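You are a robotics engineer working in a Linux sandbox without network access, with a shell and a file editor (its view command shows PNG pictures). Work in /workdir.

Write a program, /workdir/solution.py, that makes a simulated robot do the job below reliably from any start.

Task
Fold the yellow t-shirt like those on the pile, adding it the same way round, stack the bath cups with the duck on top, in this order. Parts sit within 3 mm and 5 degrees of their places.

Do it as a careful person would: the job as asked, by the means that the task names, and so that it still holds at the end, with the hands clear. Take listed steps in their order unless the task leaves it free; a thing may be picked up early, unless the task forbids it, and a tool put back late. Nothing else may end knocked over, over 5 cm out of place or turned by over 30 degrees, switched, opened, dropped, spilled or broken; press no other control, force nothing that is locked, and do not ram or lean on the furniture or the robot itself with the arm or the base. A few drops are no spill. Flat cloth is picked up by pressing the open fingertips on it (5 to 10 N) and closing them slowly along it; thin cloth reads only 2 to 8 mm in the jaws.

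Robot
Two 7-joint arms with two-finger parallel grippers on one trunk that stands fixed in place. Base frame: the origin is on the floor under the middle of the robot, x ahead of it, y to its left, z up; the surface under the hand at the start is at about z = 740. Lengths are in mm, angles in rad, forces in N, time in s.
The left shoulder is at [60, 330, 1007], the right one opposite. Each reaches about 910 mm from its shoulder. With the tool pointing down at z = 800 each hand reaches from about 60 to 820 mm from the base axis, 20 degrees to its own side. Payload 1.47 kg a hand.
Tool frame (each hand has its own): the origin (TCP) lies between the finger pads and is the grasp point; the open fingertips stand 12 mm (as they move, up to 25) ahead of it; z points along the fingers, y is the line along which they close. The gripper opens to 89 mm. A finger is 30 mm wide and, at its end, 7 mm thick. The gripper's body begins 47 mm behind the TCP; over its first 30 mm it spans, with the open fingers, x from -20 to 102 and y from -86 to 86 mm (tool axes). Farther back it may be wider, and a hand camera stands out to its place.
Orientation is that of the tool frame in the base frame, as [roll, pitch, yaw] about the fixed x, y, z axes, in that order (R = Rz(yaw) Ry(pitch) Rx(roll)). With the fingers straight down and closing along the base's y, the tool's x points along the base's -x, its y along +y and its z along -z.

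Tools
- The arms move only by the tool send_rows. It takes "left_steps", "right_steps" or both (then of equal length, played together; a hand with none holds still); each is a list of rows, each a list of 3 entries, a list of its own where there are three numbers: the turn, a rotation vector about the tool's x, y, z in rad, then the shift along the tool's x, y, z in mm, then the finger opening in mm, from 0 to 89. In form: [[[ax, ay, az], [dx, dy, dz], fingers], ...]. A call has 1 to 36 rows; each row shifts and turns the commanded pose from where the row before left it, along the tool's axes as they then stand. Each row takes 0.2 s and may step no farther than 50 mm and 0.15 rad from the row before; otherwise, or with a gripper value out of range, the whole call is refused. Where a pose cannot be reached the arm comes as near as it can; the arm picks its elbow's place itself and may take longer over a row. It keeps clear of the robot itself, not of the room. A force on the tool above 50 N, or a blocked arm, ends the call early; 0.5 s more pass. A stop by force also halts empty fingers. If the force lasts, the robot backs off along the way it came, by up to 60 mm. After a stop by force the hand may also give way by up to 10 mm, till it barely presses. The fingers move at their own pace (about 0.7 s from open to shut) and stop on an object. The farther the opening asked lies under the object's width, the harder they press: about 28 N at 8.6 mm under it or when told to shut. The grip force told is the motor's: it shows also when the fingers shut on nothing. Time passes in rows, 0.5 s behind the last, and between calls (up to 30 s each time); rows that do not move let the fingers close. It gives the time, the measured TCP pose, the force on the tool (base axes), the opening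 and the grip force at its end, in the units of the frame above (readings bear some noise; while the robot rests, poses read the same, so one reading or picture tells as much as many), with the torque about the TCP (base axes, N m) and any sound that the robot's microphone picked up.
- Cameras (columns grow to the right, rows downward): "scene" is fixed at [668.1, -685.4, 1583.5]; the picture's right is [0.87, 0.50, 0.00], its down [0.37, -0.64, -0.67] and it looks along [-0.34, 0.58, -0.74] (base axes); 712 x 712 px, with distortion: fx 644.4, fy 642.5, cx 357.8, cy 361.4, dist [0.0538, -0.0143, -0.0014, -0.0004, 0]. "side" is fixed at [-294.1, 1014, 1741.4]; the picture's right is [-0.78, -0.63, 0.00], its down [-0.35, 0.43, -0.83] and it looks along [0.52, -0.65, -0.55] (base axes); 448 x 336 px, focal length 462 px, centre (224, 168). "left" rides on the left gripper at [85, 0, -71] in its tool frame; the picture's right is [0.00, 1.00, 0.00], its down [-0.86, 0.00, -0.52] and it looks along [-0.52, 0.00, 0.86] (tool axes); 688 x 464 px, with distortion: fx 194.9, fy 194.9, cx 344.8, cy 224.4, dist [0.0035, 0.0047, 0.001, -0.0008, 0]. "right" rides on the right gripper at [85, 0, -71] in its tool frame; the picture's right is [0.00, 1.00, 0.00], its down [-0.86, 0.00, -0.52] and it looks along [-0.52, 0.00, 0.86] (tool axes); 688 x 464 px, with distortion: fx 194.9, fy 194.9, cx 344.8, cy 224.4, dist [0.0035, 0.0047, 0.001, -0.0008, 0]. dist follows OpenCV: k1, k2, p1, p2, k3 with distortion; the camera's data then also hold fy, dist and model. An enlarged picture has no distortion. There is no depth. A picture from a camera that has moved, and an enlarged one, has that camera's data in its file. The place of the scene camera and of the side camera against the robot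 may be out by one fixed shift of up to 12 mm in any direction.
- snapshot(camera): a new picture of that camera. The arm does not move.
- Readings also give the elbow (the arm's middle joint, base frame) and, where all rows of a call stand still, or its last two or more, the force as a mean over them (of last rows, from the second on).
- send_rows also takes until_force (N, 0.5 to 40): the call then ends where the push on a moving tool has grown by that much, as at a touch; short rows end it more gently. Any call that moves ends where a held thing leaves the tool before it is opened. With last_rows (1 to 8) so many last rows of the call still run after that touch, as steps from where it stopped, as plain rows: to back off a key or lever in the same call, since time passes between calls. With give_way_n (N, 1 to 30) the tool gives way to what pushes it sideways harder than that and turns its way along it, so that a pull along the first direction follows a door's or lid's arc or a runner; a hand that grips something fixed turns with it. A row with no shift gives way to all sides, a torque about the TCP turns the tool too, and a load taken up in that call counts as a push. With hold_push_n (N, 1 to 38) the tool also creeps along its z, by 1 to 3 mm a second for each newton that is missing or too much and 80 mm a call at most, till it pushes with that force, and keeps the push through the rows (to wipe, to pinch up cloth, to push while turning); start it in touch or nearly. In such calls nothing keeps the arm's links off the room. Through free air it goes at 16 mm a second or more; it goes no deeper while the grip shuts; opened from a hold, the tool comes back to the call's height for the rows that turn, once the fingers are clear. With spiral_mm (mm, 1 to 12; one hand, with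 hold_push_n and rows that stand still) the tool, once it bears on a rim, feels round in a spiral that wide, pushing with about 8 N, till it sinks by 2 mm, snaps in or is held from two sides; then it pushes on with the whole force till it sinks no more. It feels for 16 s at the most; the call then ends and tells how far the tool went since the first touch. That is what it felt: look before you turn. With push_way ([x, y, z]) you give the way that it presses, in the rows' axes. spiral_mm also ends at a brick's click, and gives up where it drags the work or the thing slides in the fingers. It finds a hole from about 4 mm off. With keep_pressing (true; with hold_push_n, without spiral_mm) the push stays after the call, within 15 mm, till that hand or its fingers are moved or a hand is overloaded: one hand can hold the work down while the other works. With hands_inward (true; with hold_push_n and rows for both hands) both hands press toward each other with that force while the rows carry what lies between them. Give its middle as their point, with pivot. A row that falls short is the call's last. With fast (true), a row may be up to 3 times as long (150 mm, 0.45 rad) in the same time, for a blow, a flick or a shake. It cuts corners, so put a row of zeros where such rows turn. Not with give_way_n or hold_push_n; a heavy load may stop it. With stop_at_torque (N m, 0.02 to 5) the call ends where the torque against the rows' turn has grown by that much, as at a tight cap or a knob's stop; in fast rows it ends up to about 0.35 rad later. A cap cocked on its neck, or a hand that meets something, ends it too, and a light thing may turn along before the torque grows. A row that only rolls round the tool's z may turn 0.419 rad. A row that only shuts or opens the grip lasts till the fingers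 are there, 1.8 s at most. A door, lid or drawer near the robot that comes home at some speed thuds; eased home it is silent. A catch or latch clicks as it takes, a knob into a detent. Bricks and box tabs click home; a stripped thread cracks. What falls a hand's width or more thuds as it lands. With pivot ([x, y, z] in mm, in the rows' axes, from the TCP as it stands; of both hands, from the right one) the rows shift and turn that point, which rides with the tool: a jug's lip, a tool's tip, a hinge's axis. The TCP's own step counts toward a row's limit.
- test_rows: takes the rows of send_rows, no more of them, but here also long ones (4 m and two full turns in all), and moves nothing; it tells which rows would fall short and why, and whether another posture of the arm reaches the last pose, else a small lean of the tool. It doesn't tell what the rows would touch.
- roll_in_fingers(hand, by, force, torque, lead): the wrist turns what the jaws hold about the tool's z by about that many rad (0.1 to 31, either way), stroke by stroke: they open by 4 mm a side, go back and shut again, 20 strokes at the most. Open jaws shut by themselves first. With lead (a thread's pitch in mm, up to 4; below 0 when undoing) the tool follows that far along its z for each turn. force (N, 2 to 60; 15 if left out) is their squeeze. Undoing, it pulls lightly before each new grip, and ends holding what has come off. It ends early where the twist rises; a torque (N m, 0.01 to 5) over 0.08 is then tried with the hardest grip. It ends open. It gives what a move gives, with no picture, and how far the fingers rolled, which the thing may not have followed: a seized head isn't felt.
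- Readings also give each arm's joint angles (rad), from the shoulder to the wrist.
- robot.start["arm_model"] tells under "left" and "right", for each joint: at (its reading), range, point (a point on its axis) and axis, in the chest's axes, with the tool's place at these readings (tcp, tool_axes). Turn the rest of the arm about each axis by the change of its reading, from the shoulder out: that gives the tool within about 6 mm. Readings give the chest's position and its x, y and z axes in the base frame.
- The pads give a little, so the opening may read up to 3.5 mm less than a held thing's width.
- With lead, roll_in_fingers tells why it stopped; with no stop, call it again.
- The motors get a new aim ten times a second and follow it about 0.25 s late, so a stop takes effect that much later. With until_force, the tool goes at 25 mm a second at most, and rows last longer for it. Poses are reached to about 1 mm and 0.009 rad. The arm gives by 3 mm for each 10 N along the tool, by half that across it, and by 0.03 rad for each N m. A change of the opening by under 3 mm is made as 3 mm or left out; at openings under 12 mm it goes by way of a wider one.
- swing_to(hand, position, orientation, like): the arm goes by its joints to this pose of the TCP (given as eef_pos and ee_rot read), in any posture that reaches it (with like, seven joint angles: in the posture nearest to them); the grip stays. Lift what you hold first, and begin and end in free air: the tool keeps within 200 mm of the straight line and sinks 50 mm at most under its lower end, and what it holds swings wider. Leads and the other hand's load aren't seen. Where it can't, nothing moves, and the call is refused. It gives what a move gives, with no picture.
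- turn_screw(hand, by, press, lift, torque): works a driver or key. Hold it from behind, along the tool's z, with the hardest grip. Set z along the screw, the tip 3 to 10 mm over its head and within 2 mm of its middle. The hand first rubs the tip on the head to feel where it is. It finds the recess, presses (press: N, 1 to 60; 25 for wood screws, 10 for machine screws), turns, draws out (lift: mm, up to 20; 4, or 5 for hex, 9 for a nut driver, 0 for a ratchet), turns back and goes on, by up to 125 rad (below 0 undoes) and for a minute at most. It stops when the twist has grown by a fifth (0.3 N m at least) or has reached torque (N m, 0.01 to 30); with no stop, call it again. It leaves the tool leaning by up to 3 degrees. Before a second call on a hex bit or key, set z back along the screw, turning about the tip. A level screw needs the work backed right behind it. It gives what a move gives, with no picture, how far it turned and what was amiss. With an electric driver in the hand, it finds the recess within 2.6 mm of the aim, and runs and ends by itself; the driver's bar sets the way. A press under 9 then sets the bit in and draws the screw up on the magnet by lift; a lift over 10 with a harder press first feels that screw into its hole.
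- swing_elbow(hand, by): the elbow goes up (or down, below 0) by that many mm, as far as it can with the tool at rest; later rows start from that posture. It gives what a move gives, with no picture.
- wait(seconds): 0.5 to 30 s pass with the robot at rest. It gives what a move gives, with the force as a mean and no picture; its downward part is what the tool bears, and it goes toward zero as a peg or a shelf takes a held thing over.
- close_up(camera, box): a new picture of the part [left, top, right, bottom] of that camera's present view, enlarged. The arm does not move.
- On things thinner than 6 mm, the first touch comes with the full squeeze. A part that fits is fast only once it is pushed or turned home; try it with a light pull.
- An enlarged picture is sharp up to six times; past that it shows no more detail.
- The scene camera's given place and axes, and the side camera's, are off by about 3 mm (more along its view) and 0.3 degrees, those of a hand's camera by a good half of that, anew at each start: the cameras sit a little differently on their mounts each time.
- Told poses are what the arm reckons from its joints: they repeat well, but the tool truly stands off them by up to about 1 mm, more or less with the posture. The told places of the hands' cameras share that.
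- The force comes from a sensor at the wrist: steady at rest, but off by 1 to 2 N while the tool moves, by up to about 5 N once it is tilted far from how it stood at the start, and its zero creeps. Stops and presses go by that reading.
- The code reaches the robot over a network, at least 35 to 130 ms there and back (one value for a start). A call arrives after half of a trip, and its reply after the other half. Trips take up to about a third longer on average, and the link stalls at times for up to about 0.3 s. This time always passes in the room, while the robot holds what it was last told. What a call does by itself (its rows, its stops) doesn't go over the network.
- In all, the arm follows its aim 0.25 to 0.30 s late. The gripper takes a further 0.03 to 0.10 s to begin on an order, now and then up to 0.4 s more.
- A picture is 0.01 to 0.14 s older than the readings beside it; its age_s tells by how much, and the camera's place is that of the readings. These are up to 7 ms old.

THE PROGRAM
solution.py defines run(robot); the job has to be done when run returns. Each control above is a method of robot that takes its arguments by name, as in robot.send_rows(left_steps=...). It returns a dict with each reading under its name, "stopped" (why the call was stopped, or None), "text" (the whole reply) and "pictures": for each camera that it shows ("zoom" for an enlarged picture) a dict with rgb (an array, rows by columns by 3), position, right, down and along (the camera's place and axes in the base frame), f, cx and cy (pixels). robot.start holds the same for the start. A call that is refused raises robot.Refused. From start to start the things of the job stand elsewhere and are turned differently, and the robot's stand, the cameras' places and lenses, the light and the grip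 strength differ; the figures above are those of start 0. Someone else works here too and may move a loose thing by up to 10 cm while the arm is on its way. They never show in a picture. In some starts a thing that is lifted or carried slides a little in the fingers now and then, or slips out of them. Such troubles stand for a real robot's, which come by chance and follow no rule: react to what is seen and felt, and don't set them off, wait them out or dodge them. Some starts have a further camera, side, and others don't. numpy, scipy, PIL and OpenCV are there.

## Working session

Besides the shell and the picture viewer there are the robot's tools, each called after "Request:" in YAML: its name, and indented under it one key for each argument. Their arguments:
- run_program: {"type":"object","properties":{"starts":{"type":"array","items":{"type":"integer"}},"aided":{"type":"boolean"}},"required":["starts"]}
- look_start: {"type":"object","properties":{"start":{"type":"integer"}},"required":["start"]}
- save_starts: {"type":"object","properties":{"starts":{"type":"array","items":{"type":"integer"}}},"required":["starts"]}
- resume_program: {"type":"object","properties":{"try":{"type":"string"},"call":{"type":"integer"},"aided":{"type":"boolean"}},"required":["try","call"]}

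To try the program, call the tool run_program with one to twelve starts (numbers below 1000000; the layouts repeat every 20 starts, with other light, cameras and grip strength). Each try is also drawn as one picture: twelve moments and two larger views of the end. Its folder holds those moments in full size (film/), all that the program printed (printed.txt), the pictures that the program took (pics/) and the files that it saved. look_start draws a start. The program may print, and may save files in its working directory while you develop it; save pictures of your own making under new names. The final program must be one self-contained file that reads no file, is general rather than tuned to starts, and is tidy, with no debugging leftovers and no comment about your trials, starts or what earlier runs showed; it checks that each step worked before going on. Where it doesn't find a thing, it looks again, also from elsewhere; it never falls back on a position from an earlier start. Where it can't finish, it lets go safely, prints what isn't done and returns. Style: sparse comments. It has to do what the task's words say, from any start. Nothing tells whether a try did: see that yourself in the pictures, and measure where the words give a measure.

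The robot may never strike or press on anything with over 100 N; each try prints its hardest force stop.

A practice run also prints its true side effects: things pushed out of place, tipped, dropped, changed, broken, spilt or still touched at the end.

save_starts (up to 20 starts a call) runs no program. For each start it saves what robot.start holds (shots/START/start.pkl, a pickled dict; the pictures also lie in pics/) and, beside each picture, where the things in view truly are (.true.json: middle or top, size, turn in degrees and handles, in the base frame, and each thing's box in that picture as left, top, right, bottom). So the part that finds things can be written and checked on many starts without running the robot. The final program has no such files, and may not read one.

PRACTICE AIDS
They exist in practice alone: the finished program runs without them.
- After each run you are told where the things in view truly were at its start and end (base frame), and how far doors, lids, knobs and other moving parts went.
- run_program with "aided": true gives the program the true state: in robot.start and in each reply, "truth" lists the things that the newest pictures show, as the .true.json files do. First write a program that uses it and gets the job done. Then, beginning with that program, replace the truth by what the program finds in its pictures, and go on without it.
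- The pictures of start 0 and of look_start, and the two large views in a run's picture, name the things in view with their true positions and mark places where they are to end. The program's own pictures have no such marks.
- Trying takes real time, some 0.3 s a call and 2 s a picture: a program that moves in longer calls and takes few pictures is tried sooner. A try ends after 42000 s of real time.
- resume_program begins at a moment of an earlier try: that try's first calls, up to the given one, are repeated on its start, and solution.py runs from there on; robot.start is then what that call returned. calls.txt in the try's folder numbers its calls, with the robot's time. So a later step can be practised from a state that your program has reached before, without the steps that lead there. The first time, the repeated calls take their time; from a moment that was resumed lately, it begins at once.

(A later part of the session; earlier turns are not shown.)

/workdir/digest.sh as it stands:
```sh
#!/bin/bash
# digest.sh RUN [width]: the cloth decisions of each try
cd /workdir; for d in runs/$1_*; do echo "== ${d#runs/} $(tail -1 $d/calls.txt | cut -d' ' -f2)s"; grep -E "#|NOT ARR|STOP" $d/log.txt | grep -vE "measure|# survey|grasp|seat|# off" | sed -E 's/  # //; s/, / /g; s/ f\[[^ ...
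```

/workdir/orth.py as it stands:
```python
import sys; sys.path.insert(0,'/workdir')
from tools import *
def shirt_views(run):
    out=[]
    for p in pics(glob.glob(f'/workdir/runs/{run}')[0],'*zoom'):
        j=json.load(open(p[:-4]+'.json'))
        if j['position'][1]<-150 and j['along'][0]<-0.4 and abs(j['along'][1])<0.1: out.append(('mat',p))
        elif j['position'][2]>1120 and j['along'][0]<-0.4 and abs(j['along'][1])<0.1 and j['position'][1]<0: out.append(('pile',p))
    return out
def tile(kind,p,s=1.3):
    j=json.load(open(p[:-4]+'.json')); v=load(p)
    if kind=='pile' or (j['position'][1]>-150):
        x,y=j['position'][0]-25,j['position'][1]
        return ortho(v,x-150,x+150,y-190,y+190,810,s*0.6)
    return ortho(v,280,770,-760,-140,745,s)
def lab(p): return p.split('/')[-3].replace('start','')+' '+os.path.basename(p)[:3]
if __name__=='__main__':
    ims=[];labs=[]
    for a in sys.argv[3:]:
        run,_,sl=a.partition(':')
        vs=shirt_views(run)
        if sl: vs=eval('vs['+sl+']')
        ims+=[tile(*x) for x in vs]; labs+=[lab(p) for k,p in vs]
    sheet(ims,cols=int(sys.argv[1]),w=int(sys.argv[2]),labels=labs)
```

Request:
run_program:
  starts: [0,3,5,7,10,12,13,17]
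  aided: true

```text
start 0: the program ran to its end; ended at 304 s after 112 calls; force stops 0; side effects: none; picture: runs/027_start0/film.png
truly, at the start (base frame, mm): yellow t-shirt middle [416.0, -413.0, 762.0], its own corners (two of the hem, then the upper outer ends) [[443.0, -366.0, 742.0], [473.0, -426.0, 742.0], [445.0, -461.0, 741.0], [350.0, -334.0, 741.0]], the middle of its top edge [423.0, -442.0, 770.0], 28% lying open; orange bath cup middle [378.0, 224.0, 756.0], turned 90.0 degrees; green bath cup middle [700.0, 110.0, 756.0], turned 119.0 degrees; teal bath cup middle [620.0, 116.0, 756.0], turned 79.0 degrees; blue bath cup middle [422.0, 141.0, 756.0], turned 116.0 degrees; purple bath cup middle [639.0, 215.0, 756.0], turned 89.0 degrees; toy duck middle [564.0, 225.0, 760.0], turned -34.0 degrees; pump spout middle [484.0, 685.0, 751.0], turned 10.0 degrees; pump spout middle [488.0, 603.0, 751.0], turned 25.0 degrees; red square bottle middle [485.0, 525.0, 792.0], turned -87.0 degrees; pump spout middle [478.0, 768.0, 751.0], turned -15.0 degrees; bottle caddy middle [590.0, 710.0, 757.0], turned -90.0 degrees; blue square bottle middle [575.0, 525.0, 792.0], turned -84.0 degrees; folded pink t-shirt middle [453.0, -49.0, 790.0], turned -110.0 degrees; folded cream t-shirt middle [451.0, -65.0, 770.0], turned -108.0 degrees; screw collar middle [474.0, 848.0, 748.0], turned 90.0 degrees
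truly, at the end (base frame, mm): yellow t-shirt middle [543.0, -393.0, 745.0], its own corners (two of the hem, then the upper outer ends) [[373.0, -285.0, 750.0], [603.0, -207.0, 749.0], [757.0, -447.0, 749.0], [355.0, -475.0, 748.0]], the middle of its top edge [566.0, -531.0, 742.0], 90% lying open; orange bath cup middle [378.0, 224.0, 756.0], turned 90.0 degrees; green bath cup middle [700.0, 110.0, 756.0], turned 119.0 degrees; teal bath cup middle [620.0, 116.0, 756.0], turned 79.0 degrees; blue bath cup middle [422.0, 141.0, 756.0], turned 116.0 degrees; purple bath cup middle [639.0, 215.0, 756.0], turned 89.0 degrees; toy duck middle [564.0, 225.0, 760.0], turned -34.0 degrees; red bath cup middle [500.0, 130.0, 756.0], turned 90.0 degrees; red square bottle middle [485.0, 525.0, 792.0], turned -87.0 degrees; folded pink t-shirt middle [453.0, -49.0, 790.0], turned -110.0 degrees
Not done: the shirt is not folded on the pile and the cups are not stacked: the shirt could not be spread

start 3: the program ran to its end; ended at 374 s after 145 calls; force stops 0; side effects: none; picture: runs/027_start3/film.png
truly, at the start (base frame, mm): yellow t-shirt middle [412.0, -392.0, 773.0], its own corners (two of the hem, then the upper outer ends) [[467.0, -362.0, 742.0], [420.0, -375.0, 742.0], [335.0, -342.0, 744.0], [445.0, -494.0, 741.0]], the middle of its top edge [334.0, -435.0, 750.0], 24% lying open; orange bath cup middle [359.0, 221.0, 756.0], turned 93.0 degrees; green bath cup middle [628.0, 88.0, 756.0], turned 115.0 degrees; teal bath cup middle [581.0, 168.0, 756.0], turned 91.0 degrees; blue bath cup middle [407.0, 0.0, 756.0], turned 62.0 degrees; purple bath cup middle [688.0, 217.0, 756.0], turned 122.0 degrees; toy duck middle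 [465.0, 208.0, 760.0], turned -59.0 degrees; red bath cup middle [500.0, 130.0, 756.0], turned 90.0 degrees; folded pink t-shirt middle [580.0, -60.0, 790.0], turned -100.0 degrees; folded cream t-shirt middle [580.0, -75.0, 770.0], turned -99.0 degrees; folded blue t-shirt middle [586.0, -71.0, 750.0], turned -102.0 degrees; red square bottle middle [485.0, 525.0, 792.0], turned -87.0 degrees
truly, at the end (base frame, mm): yellow t-shirt middle [544.0, -385.0, 744.0], its own corners (two of the hem, then the upper outer ends) [[384.0, -250.0, 742.0], [597.0, -210.0, 749.0], [760.0, -438.0, 746.0], [356.0, -486.0, 745.0]], the middle of its top edge [569.0, -531.0, 742.0], 92% lying open; orange bath cup middle [359.0, 221.0, 756.0], turned 93.0 degrees; green bath cup middle [628.0, 88.0, 756.0], turned 115.0 degrees; teal bath cup middle [581.0, 168.0, 756.0], turned 91.0 degrees; blue bath cup middle [407.0, 0.0, 756.0], turned 62.0 degrees; purple bath cup middle [688.0, 217.0, 756.0], turned 122.0 degrees; toy duck middle [465.0, 208.0, 760.0], turned -59.0 degrees; red bath cup middle [500.0, 130.0, 756.0], turned 90.0 degrees; red square bottle middle [485.0, 525.0, 792.0], turned -87.0 degrees
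Not done: the shirt is not folded on the pile and the cups are not stacked: the shirt could not be spread

start 5: the program ran to its end; ended at 344 s after 125 calls; force stops 0; side effects: none; picture: runs/027_start5/film.png
truly, at the start (base frame, mm): yellow t-shirt middle [424.0, -397.0, 762.0], its own corners (two of the hem, then the upper outer ends) [[397.0, -444.0, 742.0], [367.0, -384.0, 742.0], [395.0, -349.0, 741.0], [491.0, -475.0, 741.0]], the middle of its top edge [417.0, -368.0, 770.0], 28% lying open; orange bath cup middle [377.0, 227.0, 756.0], turned 95.0 degrees; green bath cup middle [631.0, 156.0, 756.0], turned 115.0 degrees; teal bath cup middle [535.0, 222.0, 756.0], turned 95.0 degrees; blue bath cup middle [409.0, 121.0, 756.0], turned 70.0 degrees; purple bath cup middle [738.0, 130.0, 756.0], turned 113.0 degrees; toy duck middle [464.0, 231.0, 760.0], turned -61.0 degrees; red bath cup middle [500.0, 130.0, 756.0], turned 90.0 degrees; folded pink t-shirt middle [608.0, -113.0, 790.0], turned -109.0 degrees; folded cream t-shirt middle [607.0, -129.0, 770.0], turned -108.0 degrees; folded blue t-shirt middle [614.0, -125.0, 750.0], turned -110.0 degrees; red square bottle middle [485.0, 525.0, 792.0], turned -87.0 degrees; blue square bottle middle [575.0, 525.0, 792.0], turned -84.0 degrees
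truly, at the end (base frame, mm): yellow t-shirt middle [546.0, -426.0, 744.0], its own corners (two of the hem, then the upper outer ends) [[382.0, -282.0, 742.0], [602.0, -249.0, 757.0], [760.0, -480.0, 749.0], [370.0, -527.0, 748.0]], the middle of its top edge [576.0, -575.0, 742.0], 94% lying open; orange bath cup middle [377.0, 227.0, 756.0], turned 95.0 degrees; green bath cup middle [631.0, 156.0, 756.0], turned 115.0 degrees; teal bath cup middle [535.0, 222.0, 756.0], turned 95.0 degrees; blue bath cup middle [409.0, 121.0, 756.0], turned 70.0 degrees; purple bath cup middle [738.0, 130.0, 756.0], turned 113.0 degrees; toy duck middle [464.0, 231.0, 760.0], turned -61.0 degrees; red bath cup middle [500.0, 130.0, 756.0], turned 90.0 degrees; red square bottle middle [485.0, 525.0, 792.0], turned -87.0 degrees
Not done: the shirt is not folded on the pile and the cups are not stacked: the shirt could not be spread

start 7: the program ran to its end; ended at 329 s after 120 calls; force stops 0; side effects: none; picture: runs/027_start7/film.png
truly, at the start (base frame, mm): yellow t-shirt middle [416.0, -413.0, 762.0], its own corners (two of the hem, then the upper outer ends) [[443.0, -366.0, 742.0], [473.0, -426.0, 742.0], [445.0, -461.0, 741.0], [350.0, -335.0, 741.0]], the middle of its top edge [423.0, -442.0, 770.0], 28% lying open; orange bath cup middle [362.0, 230.0, 756.0], turned 77.0 degrees; green bath cup middle [700.0, 58.0, 756.0], turned 115.0 degrees; teal bath cup middle [660.0, 145.0, 756.0], turned 56.0 degrees; blue bath cup middle [400.0, 129.0, 756.0], turned 122.0 degrees; purple bath cup middle [762.0, 142.0, 756.0], turned 81.0 degrees; toy duck middle [508.0, 230.0, 760.0], turned -73.0 degrees; red bath cup middle [500.0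, 130.0, 756.0], turned 90.0 degrees; folded pink t-shirt middle [507.0, -108.0, 790.0], turned -98.0 degrees; folded cream t-shirt middle [508.0, -121.0, 770.0], turned -97.0 degrees; folded blue t-shirt middle [514.0, -117.0, 750.0], turned -100.0 degrees
truly, at the end (base frame, mm): yellow t-shirt middle [544.0, -442.0, 745.0], its own corners (two of the hem, then the upper outer ends) [[606.0, -263.0, 742.0], [383.0, -332.0, 750.0], [354.0, -526.0, 749.0], [757.0, -504.0, 751.0]], the middle of its top edge [561.0, -582.0, 743.0], 89% lying open; orange bath cup middle [362.0, 230.0, 756.0], turned 77.0 degrees; green bath cup middle [700.0, 58.0, 756.0], turned 115.0 degrees; teal bath cup middle [660.0, 145.0, 756.0], turned 56.0 degrees; blue bath cup middle [400.0, 129.0, 756.0], turned 122.0 degrees; purple bath cup middle [762.0, 142.0, 756.0], turned 81.0 degrees; toy duck middle [508.0, 230.0, 760.0], turned -73.0 degrees; red bath cup middle [500.0, 130.0, 756.0], turned 90.0 degrees; red square bottle middle [485.0, 525.0, 792.0], turned -87.0 degrees
Not done: the shirt is not folded on the pile and the cups are not stacked: the shirt could not be spread

start 10: the program ran to its end; ended at 571 s after 219 calls; force stops 0; side effects: none; picture: runs/027_start10/film.png
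truly, at the start (base frame, mm): yellow t-shirt middle [416.0, -413.0, 762.0], its own corners (two of the hem, then the upper outer ends) [[443.0, -366.0, 742.0], [473.0, -426.0, 742.0], [445.0, -461.0, 741.0], [350.0, -334.0, 741.0]], the middle of its top edge [423.0, -442.0, 770.0], 28% lying open; orange bath cup middle [351.0, 214.0, 756.0], turned 96.0 degrees; green bath cup middle [759.0, 122.0, 756.0], turned 88.0 degrees; teal bath cup middle [625.0, 151.0, 756.0], turned 63.0 degrees; blue bath cup middle [391.0, 25.0, 756.0], turned 72.0 degrees; purple bath cup middle [611.0, 245.0, 756.0], turned 89.0 degrees; toy duck middle [506.0, 208.0, 760.0], turned -74.0 degrees; red bath cup middle [500.0, 130.0, 756.0], turned 90.0 degrees; folded pink t-shirt middle [622.0, -58.0, 790.0], turned -129.0 degrees; folded cream t-shirt middle [617.0, -63.0, 770.0], turned -128.0 degrees; folded blue t-shirt middle [625.0, -61.0, 750.0], turned -131.0 degrees; red square bottle middle [485.0, 525.0, 792.0], turned -87.0 degrees
truly, at the end (base frame, mm): yellow t-shirt middle [545.0, -391.0, 745.0], its own corners (two of the hem, then the upper outer ends) [[377.0, -281.0, 744.0], [605.0, -208.0, 742.0], [749.0, -450.0, 750.0], [359.0, -485.0, 749.0]], the middle of its top edge [573.0, -532.0, 742.0], 90% lying open; orange bath cup middle [351.0, 214.0, 756.0], turned 96.0 degrees; green bath cup middle [759.0, 122.0, 756.0], turned 88.0 degrees; teal bath cup middle [625.0, 151.0, 756.0], turned 63.0 degrees; blue bath cup middle [391.0, 25.0, 756.0], turned 72.0 degrees; purple bath cup middle [611.0, 245.0, 756.0], turned 89.0 degrees; toy duck middle [506.0, 208.0, 760.0], turned -74.0 degrees; red bath cup middle [500.0, 130.0, 756.0], turned 90.0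 degrees; red square bottle middle [485.0, 525.0, 792.0], turned -87.0 degrees
Not done: the shirt is not folded on the pile and the cups are not stacked: the shirt could not be spread

start 12: the program ran to its end; ended at 369 s after 135 calls; force stops 0; side effects: none; picture: runs/027_start12/film.png
truly, at the start (base frame, mm): yellow t-shirt middle [416.0, -413.0, 762.0], its own corners (two of the hem, then the upper outer ends) [[443.0, -366.0, 742.0], [473.0, -426.0, 742.0], [445.0, -461.0, 741.0], [350.0, -334.0, 741.0]], the middle of its top edge [423.0, -442.0, 770.0], 28% lying open; orange bath cup middle [376.0, 199.0, 756.0], turned 82.0 degrees; green bath cup middle [630.0, 135.0, 756.0], turned 107.0 degrees; teal bath cup middle [531.0, 205.0, 756.0], turned 86.0 degrees; blue bath cup middle [420.0, 47.0, 756.0], turned 114.0 degrees; purple bath cup middle [716.0, 210.0, 756.0], turned 67.0 degrees; toy duck middle [460.0, 230.0, 760.0], turned -60.0 degrees; red bath cup middle [500.0, 130.0, 756.0], turned 90.0 degrees; folded pink t-shirt middle [588.0, -94.0, 790.0], turned -65.0 degrees; folded cream t-shirt middle [592.0, -97.0, 770.0], turned -64.0 degrees; folded blue t-shirt middle [594.0, -88.0, 750.0], turned -66.0 degrees
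truly, at the end (base frame, mm): yellow t-shirt middle [545.0, -449.0, 747.0], its own corners (two of the hem, then the upper outer ends) [[596.0, -270.0, 758.0], [391.0, -357.0, 742.0], [358.0, -504.0, 749.0], [757.0, -514.0, 747.0]], the middle of its top edge [549.0, -569.0, 744.0], 80% lying open; orange bath cup middle [376.0, 199.0, 756.0], turned 82.0 degrees; green bath cup middle [630.0, 135.0, 756.0], turned 107.0 degrees; teal bath cup middle [531.0, 205.0, 756.0], turned 86.0 degrees; blue bath cup middle [420.0, 47.0, 756.0], turned 114.0 degrees; purple bath cup middle [716.0, 210.0, 756.0], turned 67.0 degrees; toy duck middle [460.0, 230.0, 760.0], turned -60.0 degrees; red bath cup middle [500.0, 130.0, 756.0], turned 90.0 degrees; red square bottle middle [485.0, 525.0, 792.0], turned -87.0 degrees
Not done: the shirt is not folded on the pile and the cups are not stacked: the shirt could not be spread

start 13: the program ran to its end; ended at 347 s after 121 calls; force stops 0; side effects: none; picture: runs/027_start13/film.png
truly, at the start (base frame, mm): yellow t-shirt middle [428.0, -417.0, 773.0], its own corners (two of the hem, then the upper outer ends) [[373.0, -448.0, 742.0], [420.0, -435.0, 742.0], [505.0, -468.0, 744.0], [396.0, -316.0, 741.0]], the middle of its top edge [506.0, -375.0, 750.0], 24% lying open; orange bath cup middle [365.0, 206.0, 756.0], turned 76.0 degrees; green bath cup middle [593.0, 29.0, 756.0], turned 89.0 degrees; teal bath cup middle [562.0, 226.0, 756.0], turned 74.0 degrees; blue bath cup middle [375.0, 56.0, 756.0], turned 87.0 degrees; purple bath cup middle [674.0, 176.0, 756.0], turned 99.0 degrees; toy duck middle [479.0, 216.0, 760.0], turned -55.0 degrees; folded pink t-shirt middle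 [603.0, -121.0, 790.0], turned -105.0 degrees; folded cream t-shirt middle [602.0, -138.0, 770.0], turned -104.0 degrees; red bath cup middle [500.0, 130.0, 756.0], turned 90.0 degrees; folded blue t-shirt middle [608.0, -133.0, 750.0], turned -107.0 degrees
truly, at the end (base frame, mm): yellow t-shirt middle [541.0, -434.0, 745.0], its own corners (two of the hem, then the upper outer ends) [[601.0, -244.0, 748.0], [379.0, -324.0, 749.0], [354.0, -513.0, 742.0], [755.0, -482.0, 754.0]], the middle of its top edge [563.0, -572.0, 742.0], 89% lying open; orange bath cup middle [365.0, 206.0, 756.0], turned 76.0 degrees; green bath cup middle [593.0, 29.0, 756.0], turned 89.0 degrees; teal bath cup middle [562.0, 226.0, 756.0], turned 74.0 degrees; blue bath cup middle [375.0, 56.0, 756.0], turned 87.0 degrees; purple bath cup middle [674.0, 176.0, 756.0], turned 99.0 degrees; toy duck middle [479.0, 216.0, 760.0], turned -55.0 degrees; red bath cup middle [500.0, 130.0, 756.0], turned 90.0 degrees; red square bottle middle [485.0, 525.0, 792.0], turned -87.0 degrees; folded pink t-shirt middle [603.0, -121.0, 790.0], turned -105.0 degrees
Not done: the shirt is not folded on the pile and the cups are not stacked: the shirt could not be spread

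start 17: the program ran to its end; ended at 355 s after 138 calls; force stops 0; side effects: none; picture: runs/027_start17/film.png
truly, at the start (base frame, mm): yellow t-shirt middle [428.0, -417.0, 773.0], its own corners (two of the hem, then the upper outer ends) [[373.0, -448.0, 742.0], [420.0, -435.0, 742.0], [505.0, -468.0, 744.0], [396.0, -316.0, 741.0]], the middle of its top edge [506.0, -375.0, 750.0], 24% lying open; orange bath cup middle [351.0, 202.0, 756.0], turned 92.0 degrees; green bath cup middle [699.0, 92.0, 756.0], turned 90.0 degrees; teal bath cup middle [575.0, 125.0, 756.0], turned 82.0 degrees; blue bath cup middle [358.0, 88.0, 756.0], turned 109.0 degrees; purple bath cup middle [647.0, 216.0, 756.0], turned 111.0 degrees; toy duck middle [511.0, 235.0, 760.0], turned -69.0 degrees; folded pink t-shirt middle [484.0, -69.0, 790.0], turned -112.0 degrees; folded cream t-shirt middle [482.0, -84.0, 770.0], turned -111.0 degrees; folded blue t-shirt middle [489.0, -79.0, 750.0], turned -113.0 degrees; red square bottle middle [485.0, 525.0, 792.0], turned -87.0 degrees; pump spout middle [484.0, 685.0, 751.0], turned 10.0 degrees; pump spout middle [488.0, 603.0, 751.0], turned 25.0 degrees; blue square bottle middle [575.0, 525.0, 792.0], turned -84.0 degrees; pump spout middle [478.0, 768.0, 751.0], turned -15.0 degrees; bottle caddy middle [590.0, 710.0, 757.0], turned -90.0 degrees
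truly, at the end (base frame, mm): yellow t-shirt middle [552.0, -431.0, 747.0], its own corners (two of the hem, then the upper outer ends) [[615.0, -257.0, 742.0], [419.0, -331.0, 742.0], [360.0, -483.0, 744.0], [765.0, -492.0, 753.0]], the middle of its top edge [563.0, -553.0, 742.0], 80% lying open; orange bath cup middle [351.0, 202.0, 756.0], turned 92.0 degrees; green bath cup middle [699.0, 92.0, 756.0], turned 90.0 degrees; teal bath cup middle [575.0, 125.0, 756.0], turned 82.0 degrees; blue bath cup middle [358.0, 88.0, 756.0], turned 109.0 degrees; purple bath cup middle [647.0, 216.0, 756.0], turned 111.0 degrees; toy duck middle [511.0, 235.0, 760.0], turned -69.0 degrees; red bath cup middle [500.0, 130.0, 756.0], turned 90.0 degrees; red square bottle middle [485.0, 525.0, 792.0], turned -87.0 degrees
Not done: the shirt is not folded on the pile and the cups are not stacked: the shirt could not be spread
```

```bash
cd /workdir; ./digest.sh 027
```

```text
== 027_start0 304.4s
sp 0 A27 F [] | fe 374 | w 382
sp 0.94 A61 F [404 -345] [564 -219] | w 276
flat? 0.87 [20 21 39 43] 81992
sp 0.87 A81 F [581 -203] [721 -424] | w 282
drift right [0.07 0.24 0.22 -0.02 -0.25 0.18 0.11]
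flat? 0.9 [18 20 41 20] 87216
sp 0.9 A87 F [395 -291] [386 -496] | w 276
sp 0.89 A86 T [396 -268] [364 -457] | w 288
flat? 0.85 [37 55 15 23] 83516
sp 0.85 A83 F [597 -206] [739 -440] | w 292
flat? 0.85 [21 34 19 18] 83560
sp 0.85 A83 F [605 -218] [749 -452] | w 292
drift right [0.1 0.27 0.26 -0.04 -0.29 0.22 0.14]
flat? 0.85 [16 32 31 23] 82944
sp 0.85 A82 F [593 -211] [747 -444] | w 295
flat? 0.85 [5.48 19 20 39] 83020
sp 0.85 A83 F [624 -236] [753 -463] | w 288
step 0 the shirt could not be spread
== 027_start10 570.5s
sp 0 A26 F [] | fe 339 | fe 333 | w 361
sp 0.93 A61 F [579 -235] [366 -352] | w 268
drift right [0.07 0.21 0.19 -0.03 -0.22 0.16 0.11]
sp 0.85 A79 T [364 -445] [735 -420] | w 382
sp 0.94 A66 F [364 -342] [565 -219] | w 280
flat? 0.86 [30 55 18 11] 82556
sp 0.86 A82 F [585 -222] [729 -450] | w 282
flat? 0.94 [21 7.92 24 1.11] 89088
side 1 0.95 [536 -389 1.86 0.0 999] [579 -225] 22] [[725 -434] 27]]
side -1 0.96 [541 -386 1.92 0.32 53] [386 -280] 1.87] [[383 -519] 9.3]]
drift right [0.06 0.22 0.2 -0.01 -0.23 0.16 0.11]
box [534 -393] 110 [127 345] 0.93 False
step 3 a fold has gone wrong
sp 0 A40 F [] | fe 347 | fe 371 | w 373
sp 0.95 A64 T [562 -236] [388 -543] | w 371
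drift right [0.06 0.21 0.19 -0.03 -0.21 0.16 0.1]
sp 0.95 A66 F [364 -325] [558 -217] | w 262
flat? 0.93 [19 3.28 12 3.83] 86536
sp 0.93 A86 F [393 -270] [370 -512] | w 281
sp 0.81 A77 T [590 -210] [735 -433] | w 281
sp 0.87 A82 T [597 -223] [741 -436] | w 272
drift right [0.11 0.26 0.23 -0.05 -0.28 0.21 0.13]
sp 0.91 A85 T [387 -268] [368 -483] | w 279
flat? 0.89 [33 43 8.37 15] 85284
sp 0.89 A85 F [586 -213] [737 -425] | w 277
flat? 0.85 [47 65 3.26 4.79] 82924
sp 0.85 A82 F [593 -234] [743 -444] | w 273
step 0 the shirt could not be spread
== 027_start12 368.6s
sp 0 A26 F [] | fe 320 | fe 312 | fe 351 | w 366
sp 0 A34 F [] | fe 350 | w 356
drift right [0.1 0.29 0.27 -0.04 -0.31 0.23 0.14]
sp 0.93 A58 F [579 -293] [437 -601] | w 386
sp 0.9 A52 F [535 -300] [403 -580] | w 375
sp 0.94 A62 F [376 -385] [564 -273] | w 268
sp 0.92 A71 F [370 -354] [387 -581] | w 273
drift right [0.08 0.26 0.24 -0.03 -0.27 0.2 0.12]
sp 0.9 A84 T [389 -338] [370 -539] | w 278
flat? 0.81 [26 26 29 64] 79004
sp 0.81 A79 F [581 -273] [735 -494] | w 282
flat? 0.91 [24 16 18 17] 86916
sp 0.91 A86 F [404 -319] [366 -528] | w 285
step 0 the shirt could not be spread
== 027_start13 347.3s
sp 0 A21 F [] | fe 337 | fe 338 | w 366
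sp 0.95 A58 F [578 -287] [408 -603] | w 393
sp 0.95 A66 F [389 -382] [579 -279] | w 253
drift right [0.09 0.27 0.25 -0.03 -0.28 0.21 0.13]
sp 0.92 A62 F [387 -339] [369 -542] | w 288
sp 0.9 A83 T [395 -348] [378 -546] | w 267
flat? 0.89 [39 43 11 7.04] 84188
sp 0.89 A84 F [589 -264] [733 -478] | w 271
drift right [0.07 0.23 0.21 -0.02 -0.24 0.17 0.11]
flat? 0.89 [33 47 11 10] 84616
sp 0.89 A84 F [595 -266] [735 -482] | w 266
flat? 0.86 [47 54 6.74 7.25] 83652
sp 0.86 A83 F [585 -272] [737 -482] | w 269
drift right [0.06 0.21 0.19 -0.02 -0.22 0.15 0.11]
flat? 0.88 [53 31 13 6.91] 84356
sp 0.88 A84 F [394 -307] [360 -512] | w 272
step 0 the shirt could not be spread
== 027_start17 354.5s
sp 0 A20 F [] | fe 334 | fe 322 | fe 253
sp 0 A34 F [] | fe 310 | fe 333 | w 350
sp 0 A71 T [566 -249] [372 -377] | w 270
sp 0.89 A82 F [583 -236] [366 -481] | w 372
drift right [0.09 0.28 0.26 -0.03 -0.3 0.22 0.14]
sp 0.94 A65 F [368 -335] [563 -263] | w 234
sp 0.93 A65 F [391 -291] [366 -516] | w 272
flat? 0.92 [14 7.02 14 6.03] 85376
sp 0.92 A85 F [405 -288] [376 -536] | w 293
sp 0.88 A83 T [606 -226] [747 -453] | w 289
drift right [0.11 0.29 0.27 -0.03 -0.31 0.23 0.14]
sp 0.83 A79 T [586 -237] [743 -461] | w 293
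step 0 the shirt could not be spread
== 027_start3 374.1s
sp 0 A23 F [] | fe 368 | fe 339 | w 355
sp 0 A30 F [] | fe 307 | fe 295 | fe 286
sp 0 A38 F [] | fe 375 | w 380
sp 0.94 A71 T [371 -318] [575 -219] | w 273
drift right [0.07 0.21 0.2 -0.02 -0.22 0.16 0.1]
sp 0.89 A73 T [572 -207] [739 -427] | w 293
sp 0.84 A80 T [594 -215] [751 -445] | w 301
sp 0.88 A81 T [572 -223] [636 -480] | w 292
drift right [0.07 0.22 0.21 -0.02 -0.24 0.17 0.11]
sp 0.9 A85 T [414 -281] [370 -470] | w 269
flat? 0.89 [24 24 8.0 13] 87496
sp 0.89 A87 F [600 -214] [753 -425] | w 278
step 0 the shirt could not be spread
== 027_start5 344.0s
sp 0 A25 F [] | fe 352 | fe 364 | w 367
sp 0.95 A63 F [392 -361] [566 -261] | w 254
drift right [0.08 0.25 0.23 -0.03 -0.26 0.19 0.11]
sp 0.93 A66 F [378 -328] [391 -563] | w 284
flat? 0.93 [4.36 1.68 40 2.91] 89700
sp 0.93 A89 F [389 -321] [381 -565] | w 276
sp 0.86 A82 T [600 -244] [363 -492] | w 404
sp 0.94 A58 F [554 -262] [384 -383] | w 269
drift right [0.08 0.21 0.19 -0.04 -0.22 0.17 0.1]
sp 0.82 A75 T [] | fe 383 | w 389
sp 0.95 A61 F [575 -271] [371 -396] | w 265
sp 0.88 A81 T [434 -282] [366 -519] | w 277
step 0 the shirt could not be spread
== 027_start7 328.6s
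sp 0 A26 F [] | fe 326 | fe 326 | w 356
sp 0.94 A62 T [384 -395] [578 -281] | w 262
sp 0.89 A74 F [569 -251] [723 -477] | w 293
drift right [0.09 0.24 0.22 -0.04 -0.26 0.19 0.13]
flat? 0.81 [19 49 22 40] 77864
sp 0.81 A77 F [610 -272] [753 -505] | w 289
sp 0.85 A81 T [598 -267] [747 -491] | w 281
sp 0.84 A80 T [597 -268] [745 -496] | w 284
drift right [0.08 0.25 0.24 -0.02 -0.27 0.19 0.13]
sp 0.87 A83 T [593 -260] [741 -484] | w 282
sp 0.86 A83 T [592 -266] [743 -487] | w 280
sp 0.87 A83 T [583 -256] [741 -480] | w 289
step 0 the shirt could not be spread
```

```bash
cd /workdir; python3 orth.py 6 315 027_start0:3:8 027_start5:3:8 027_start13:4:8 027_start17:5:9 027_start10:8:14
```

```text
(no output)
```

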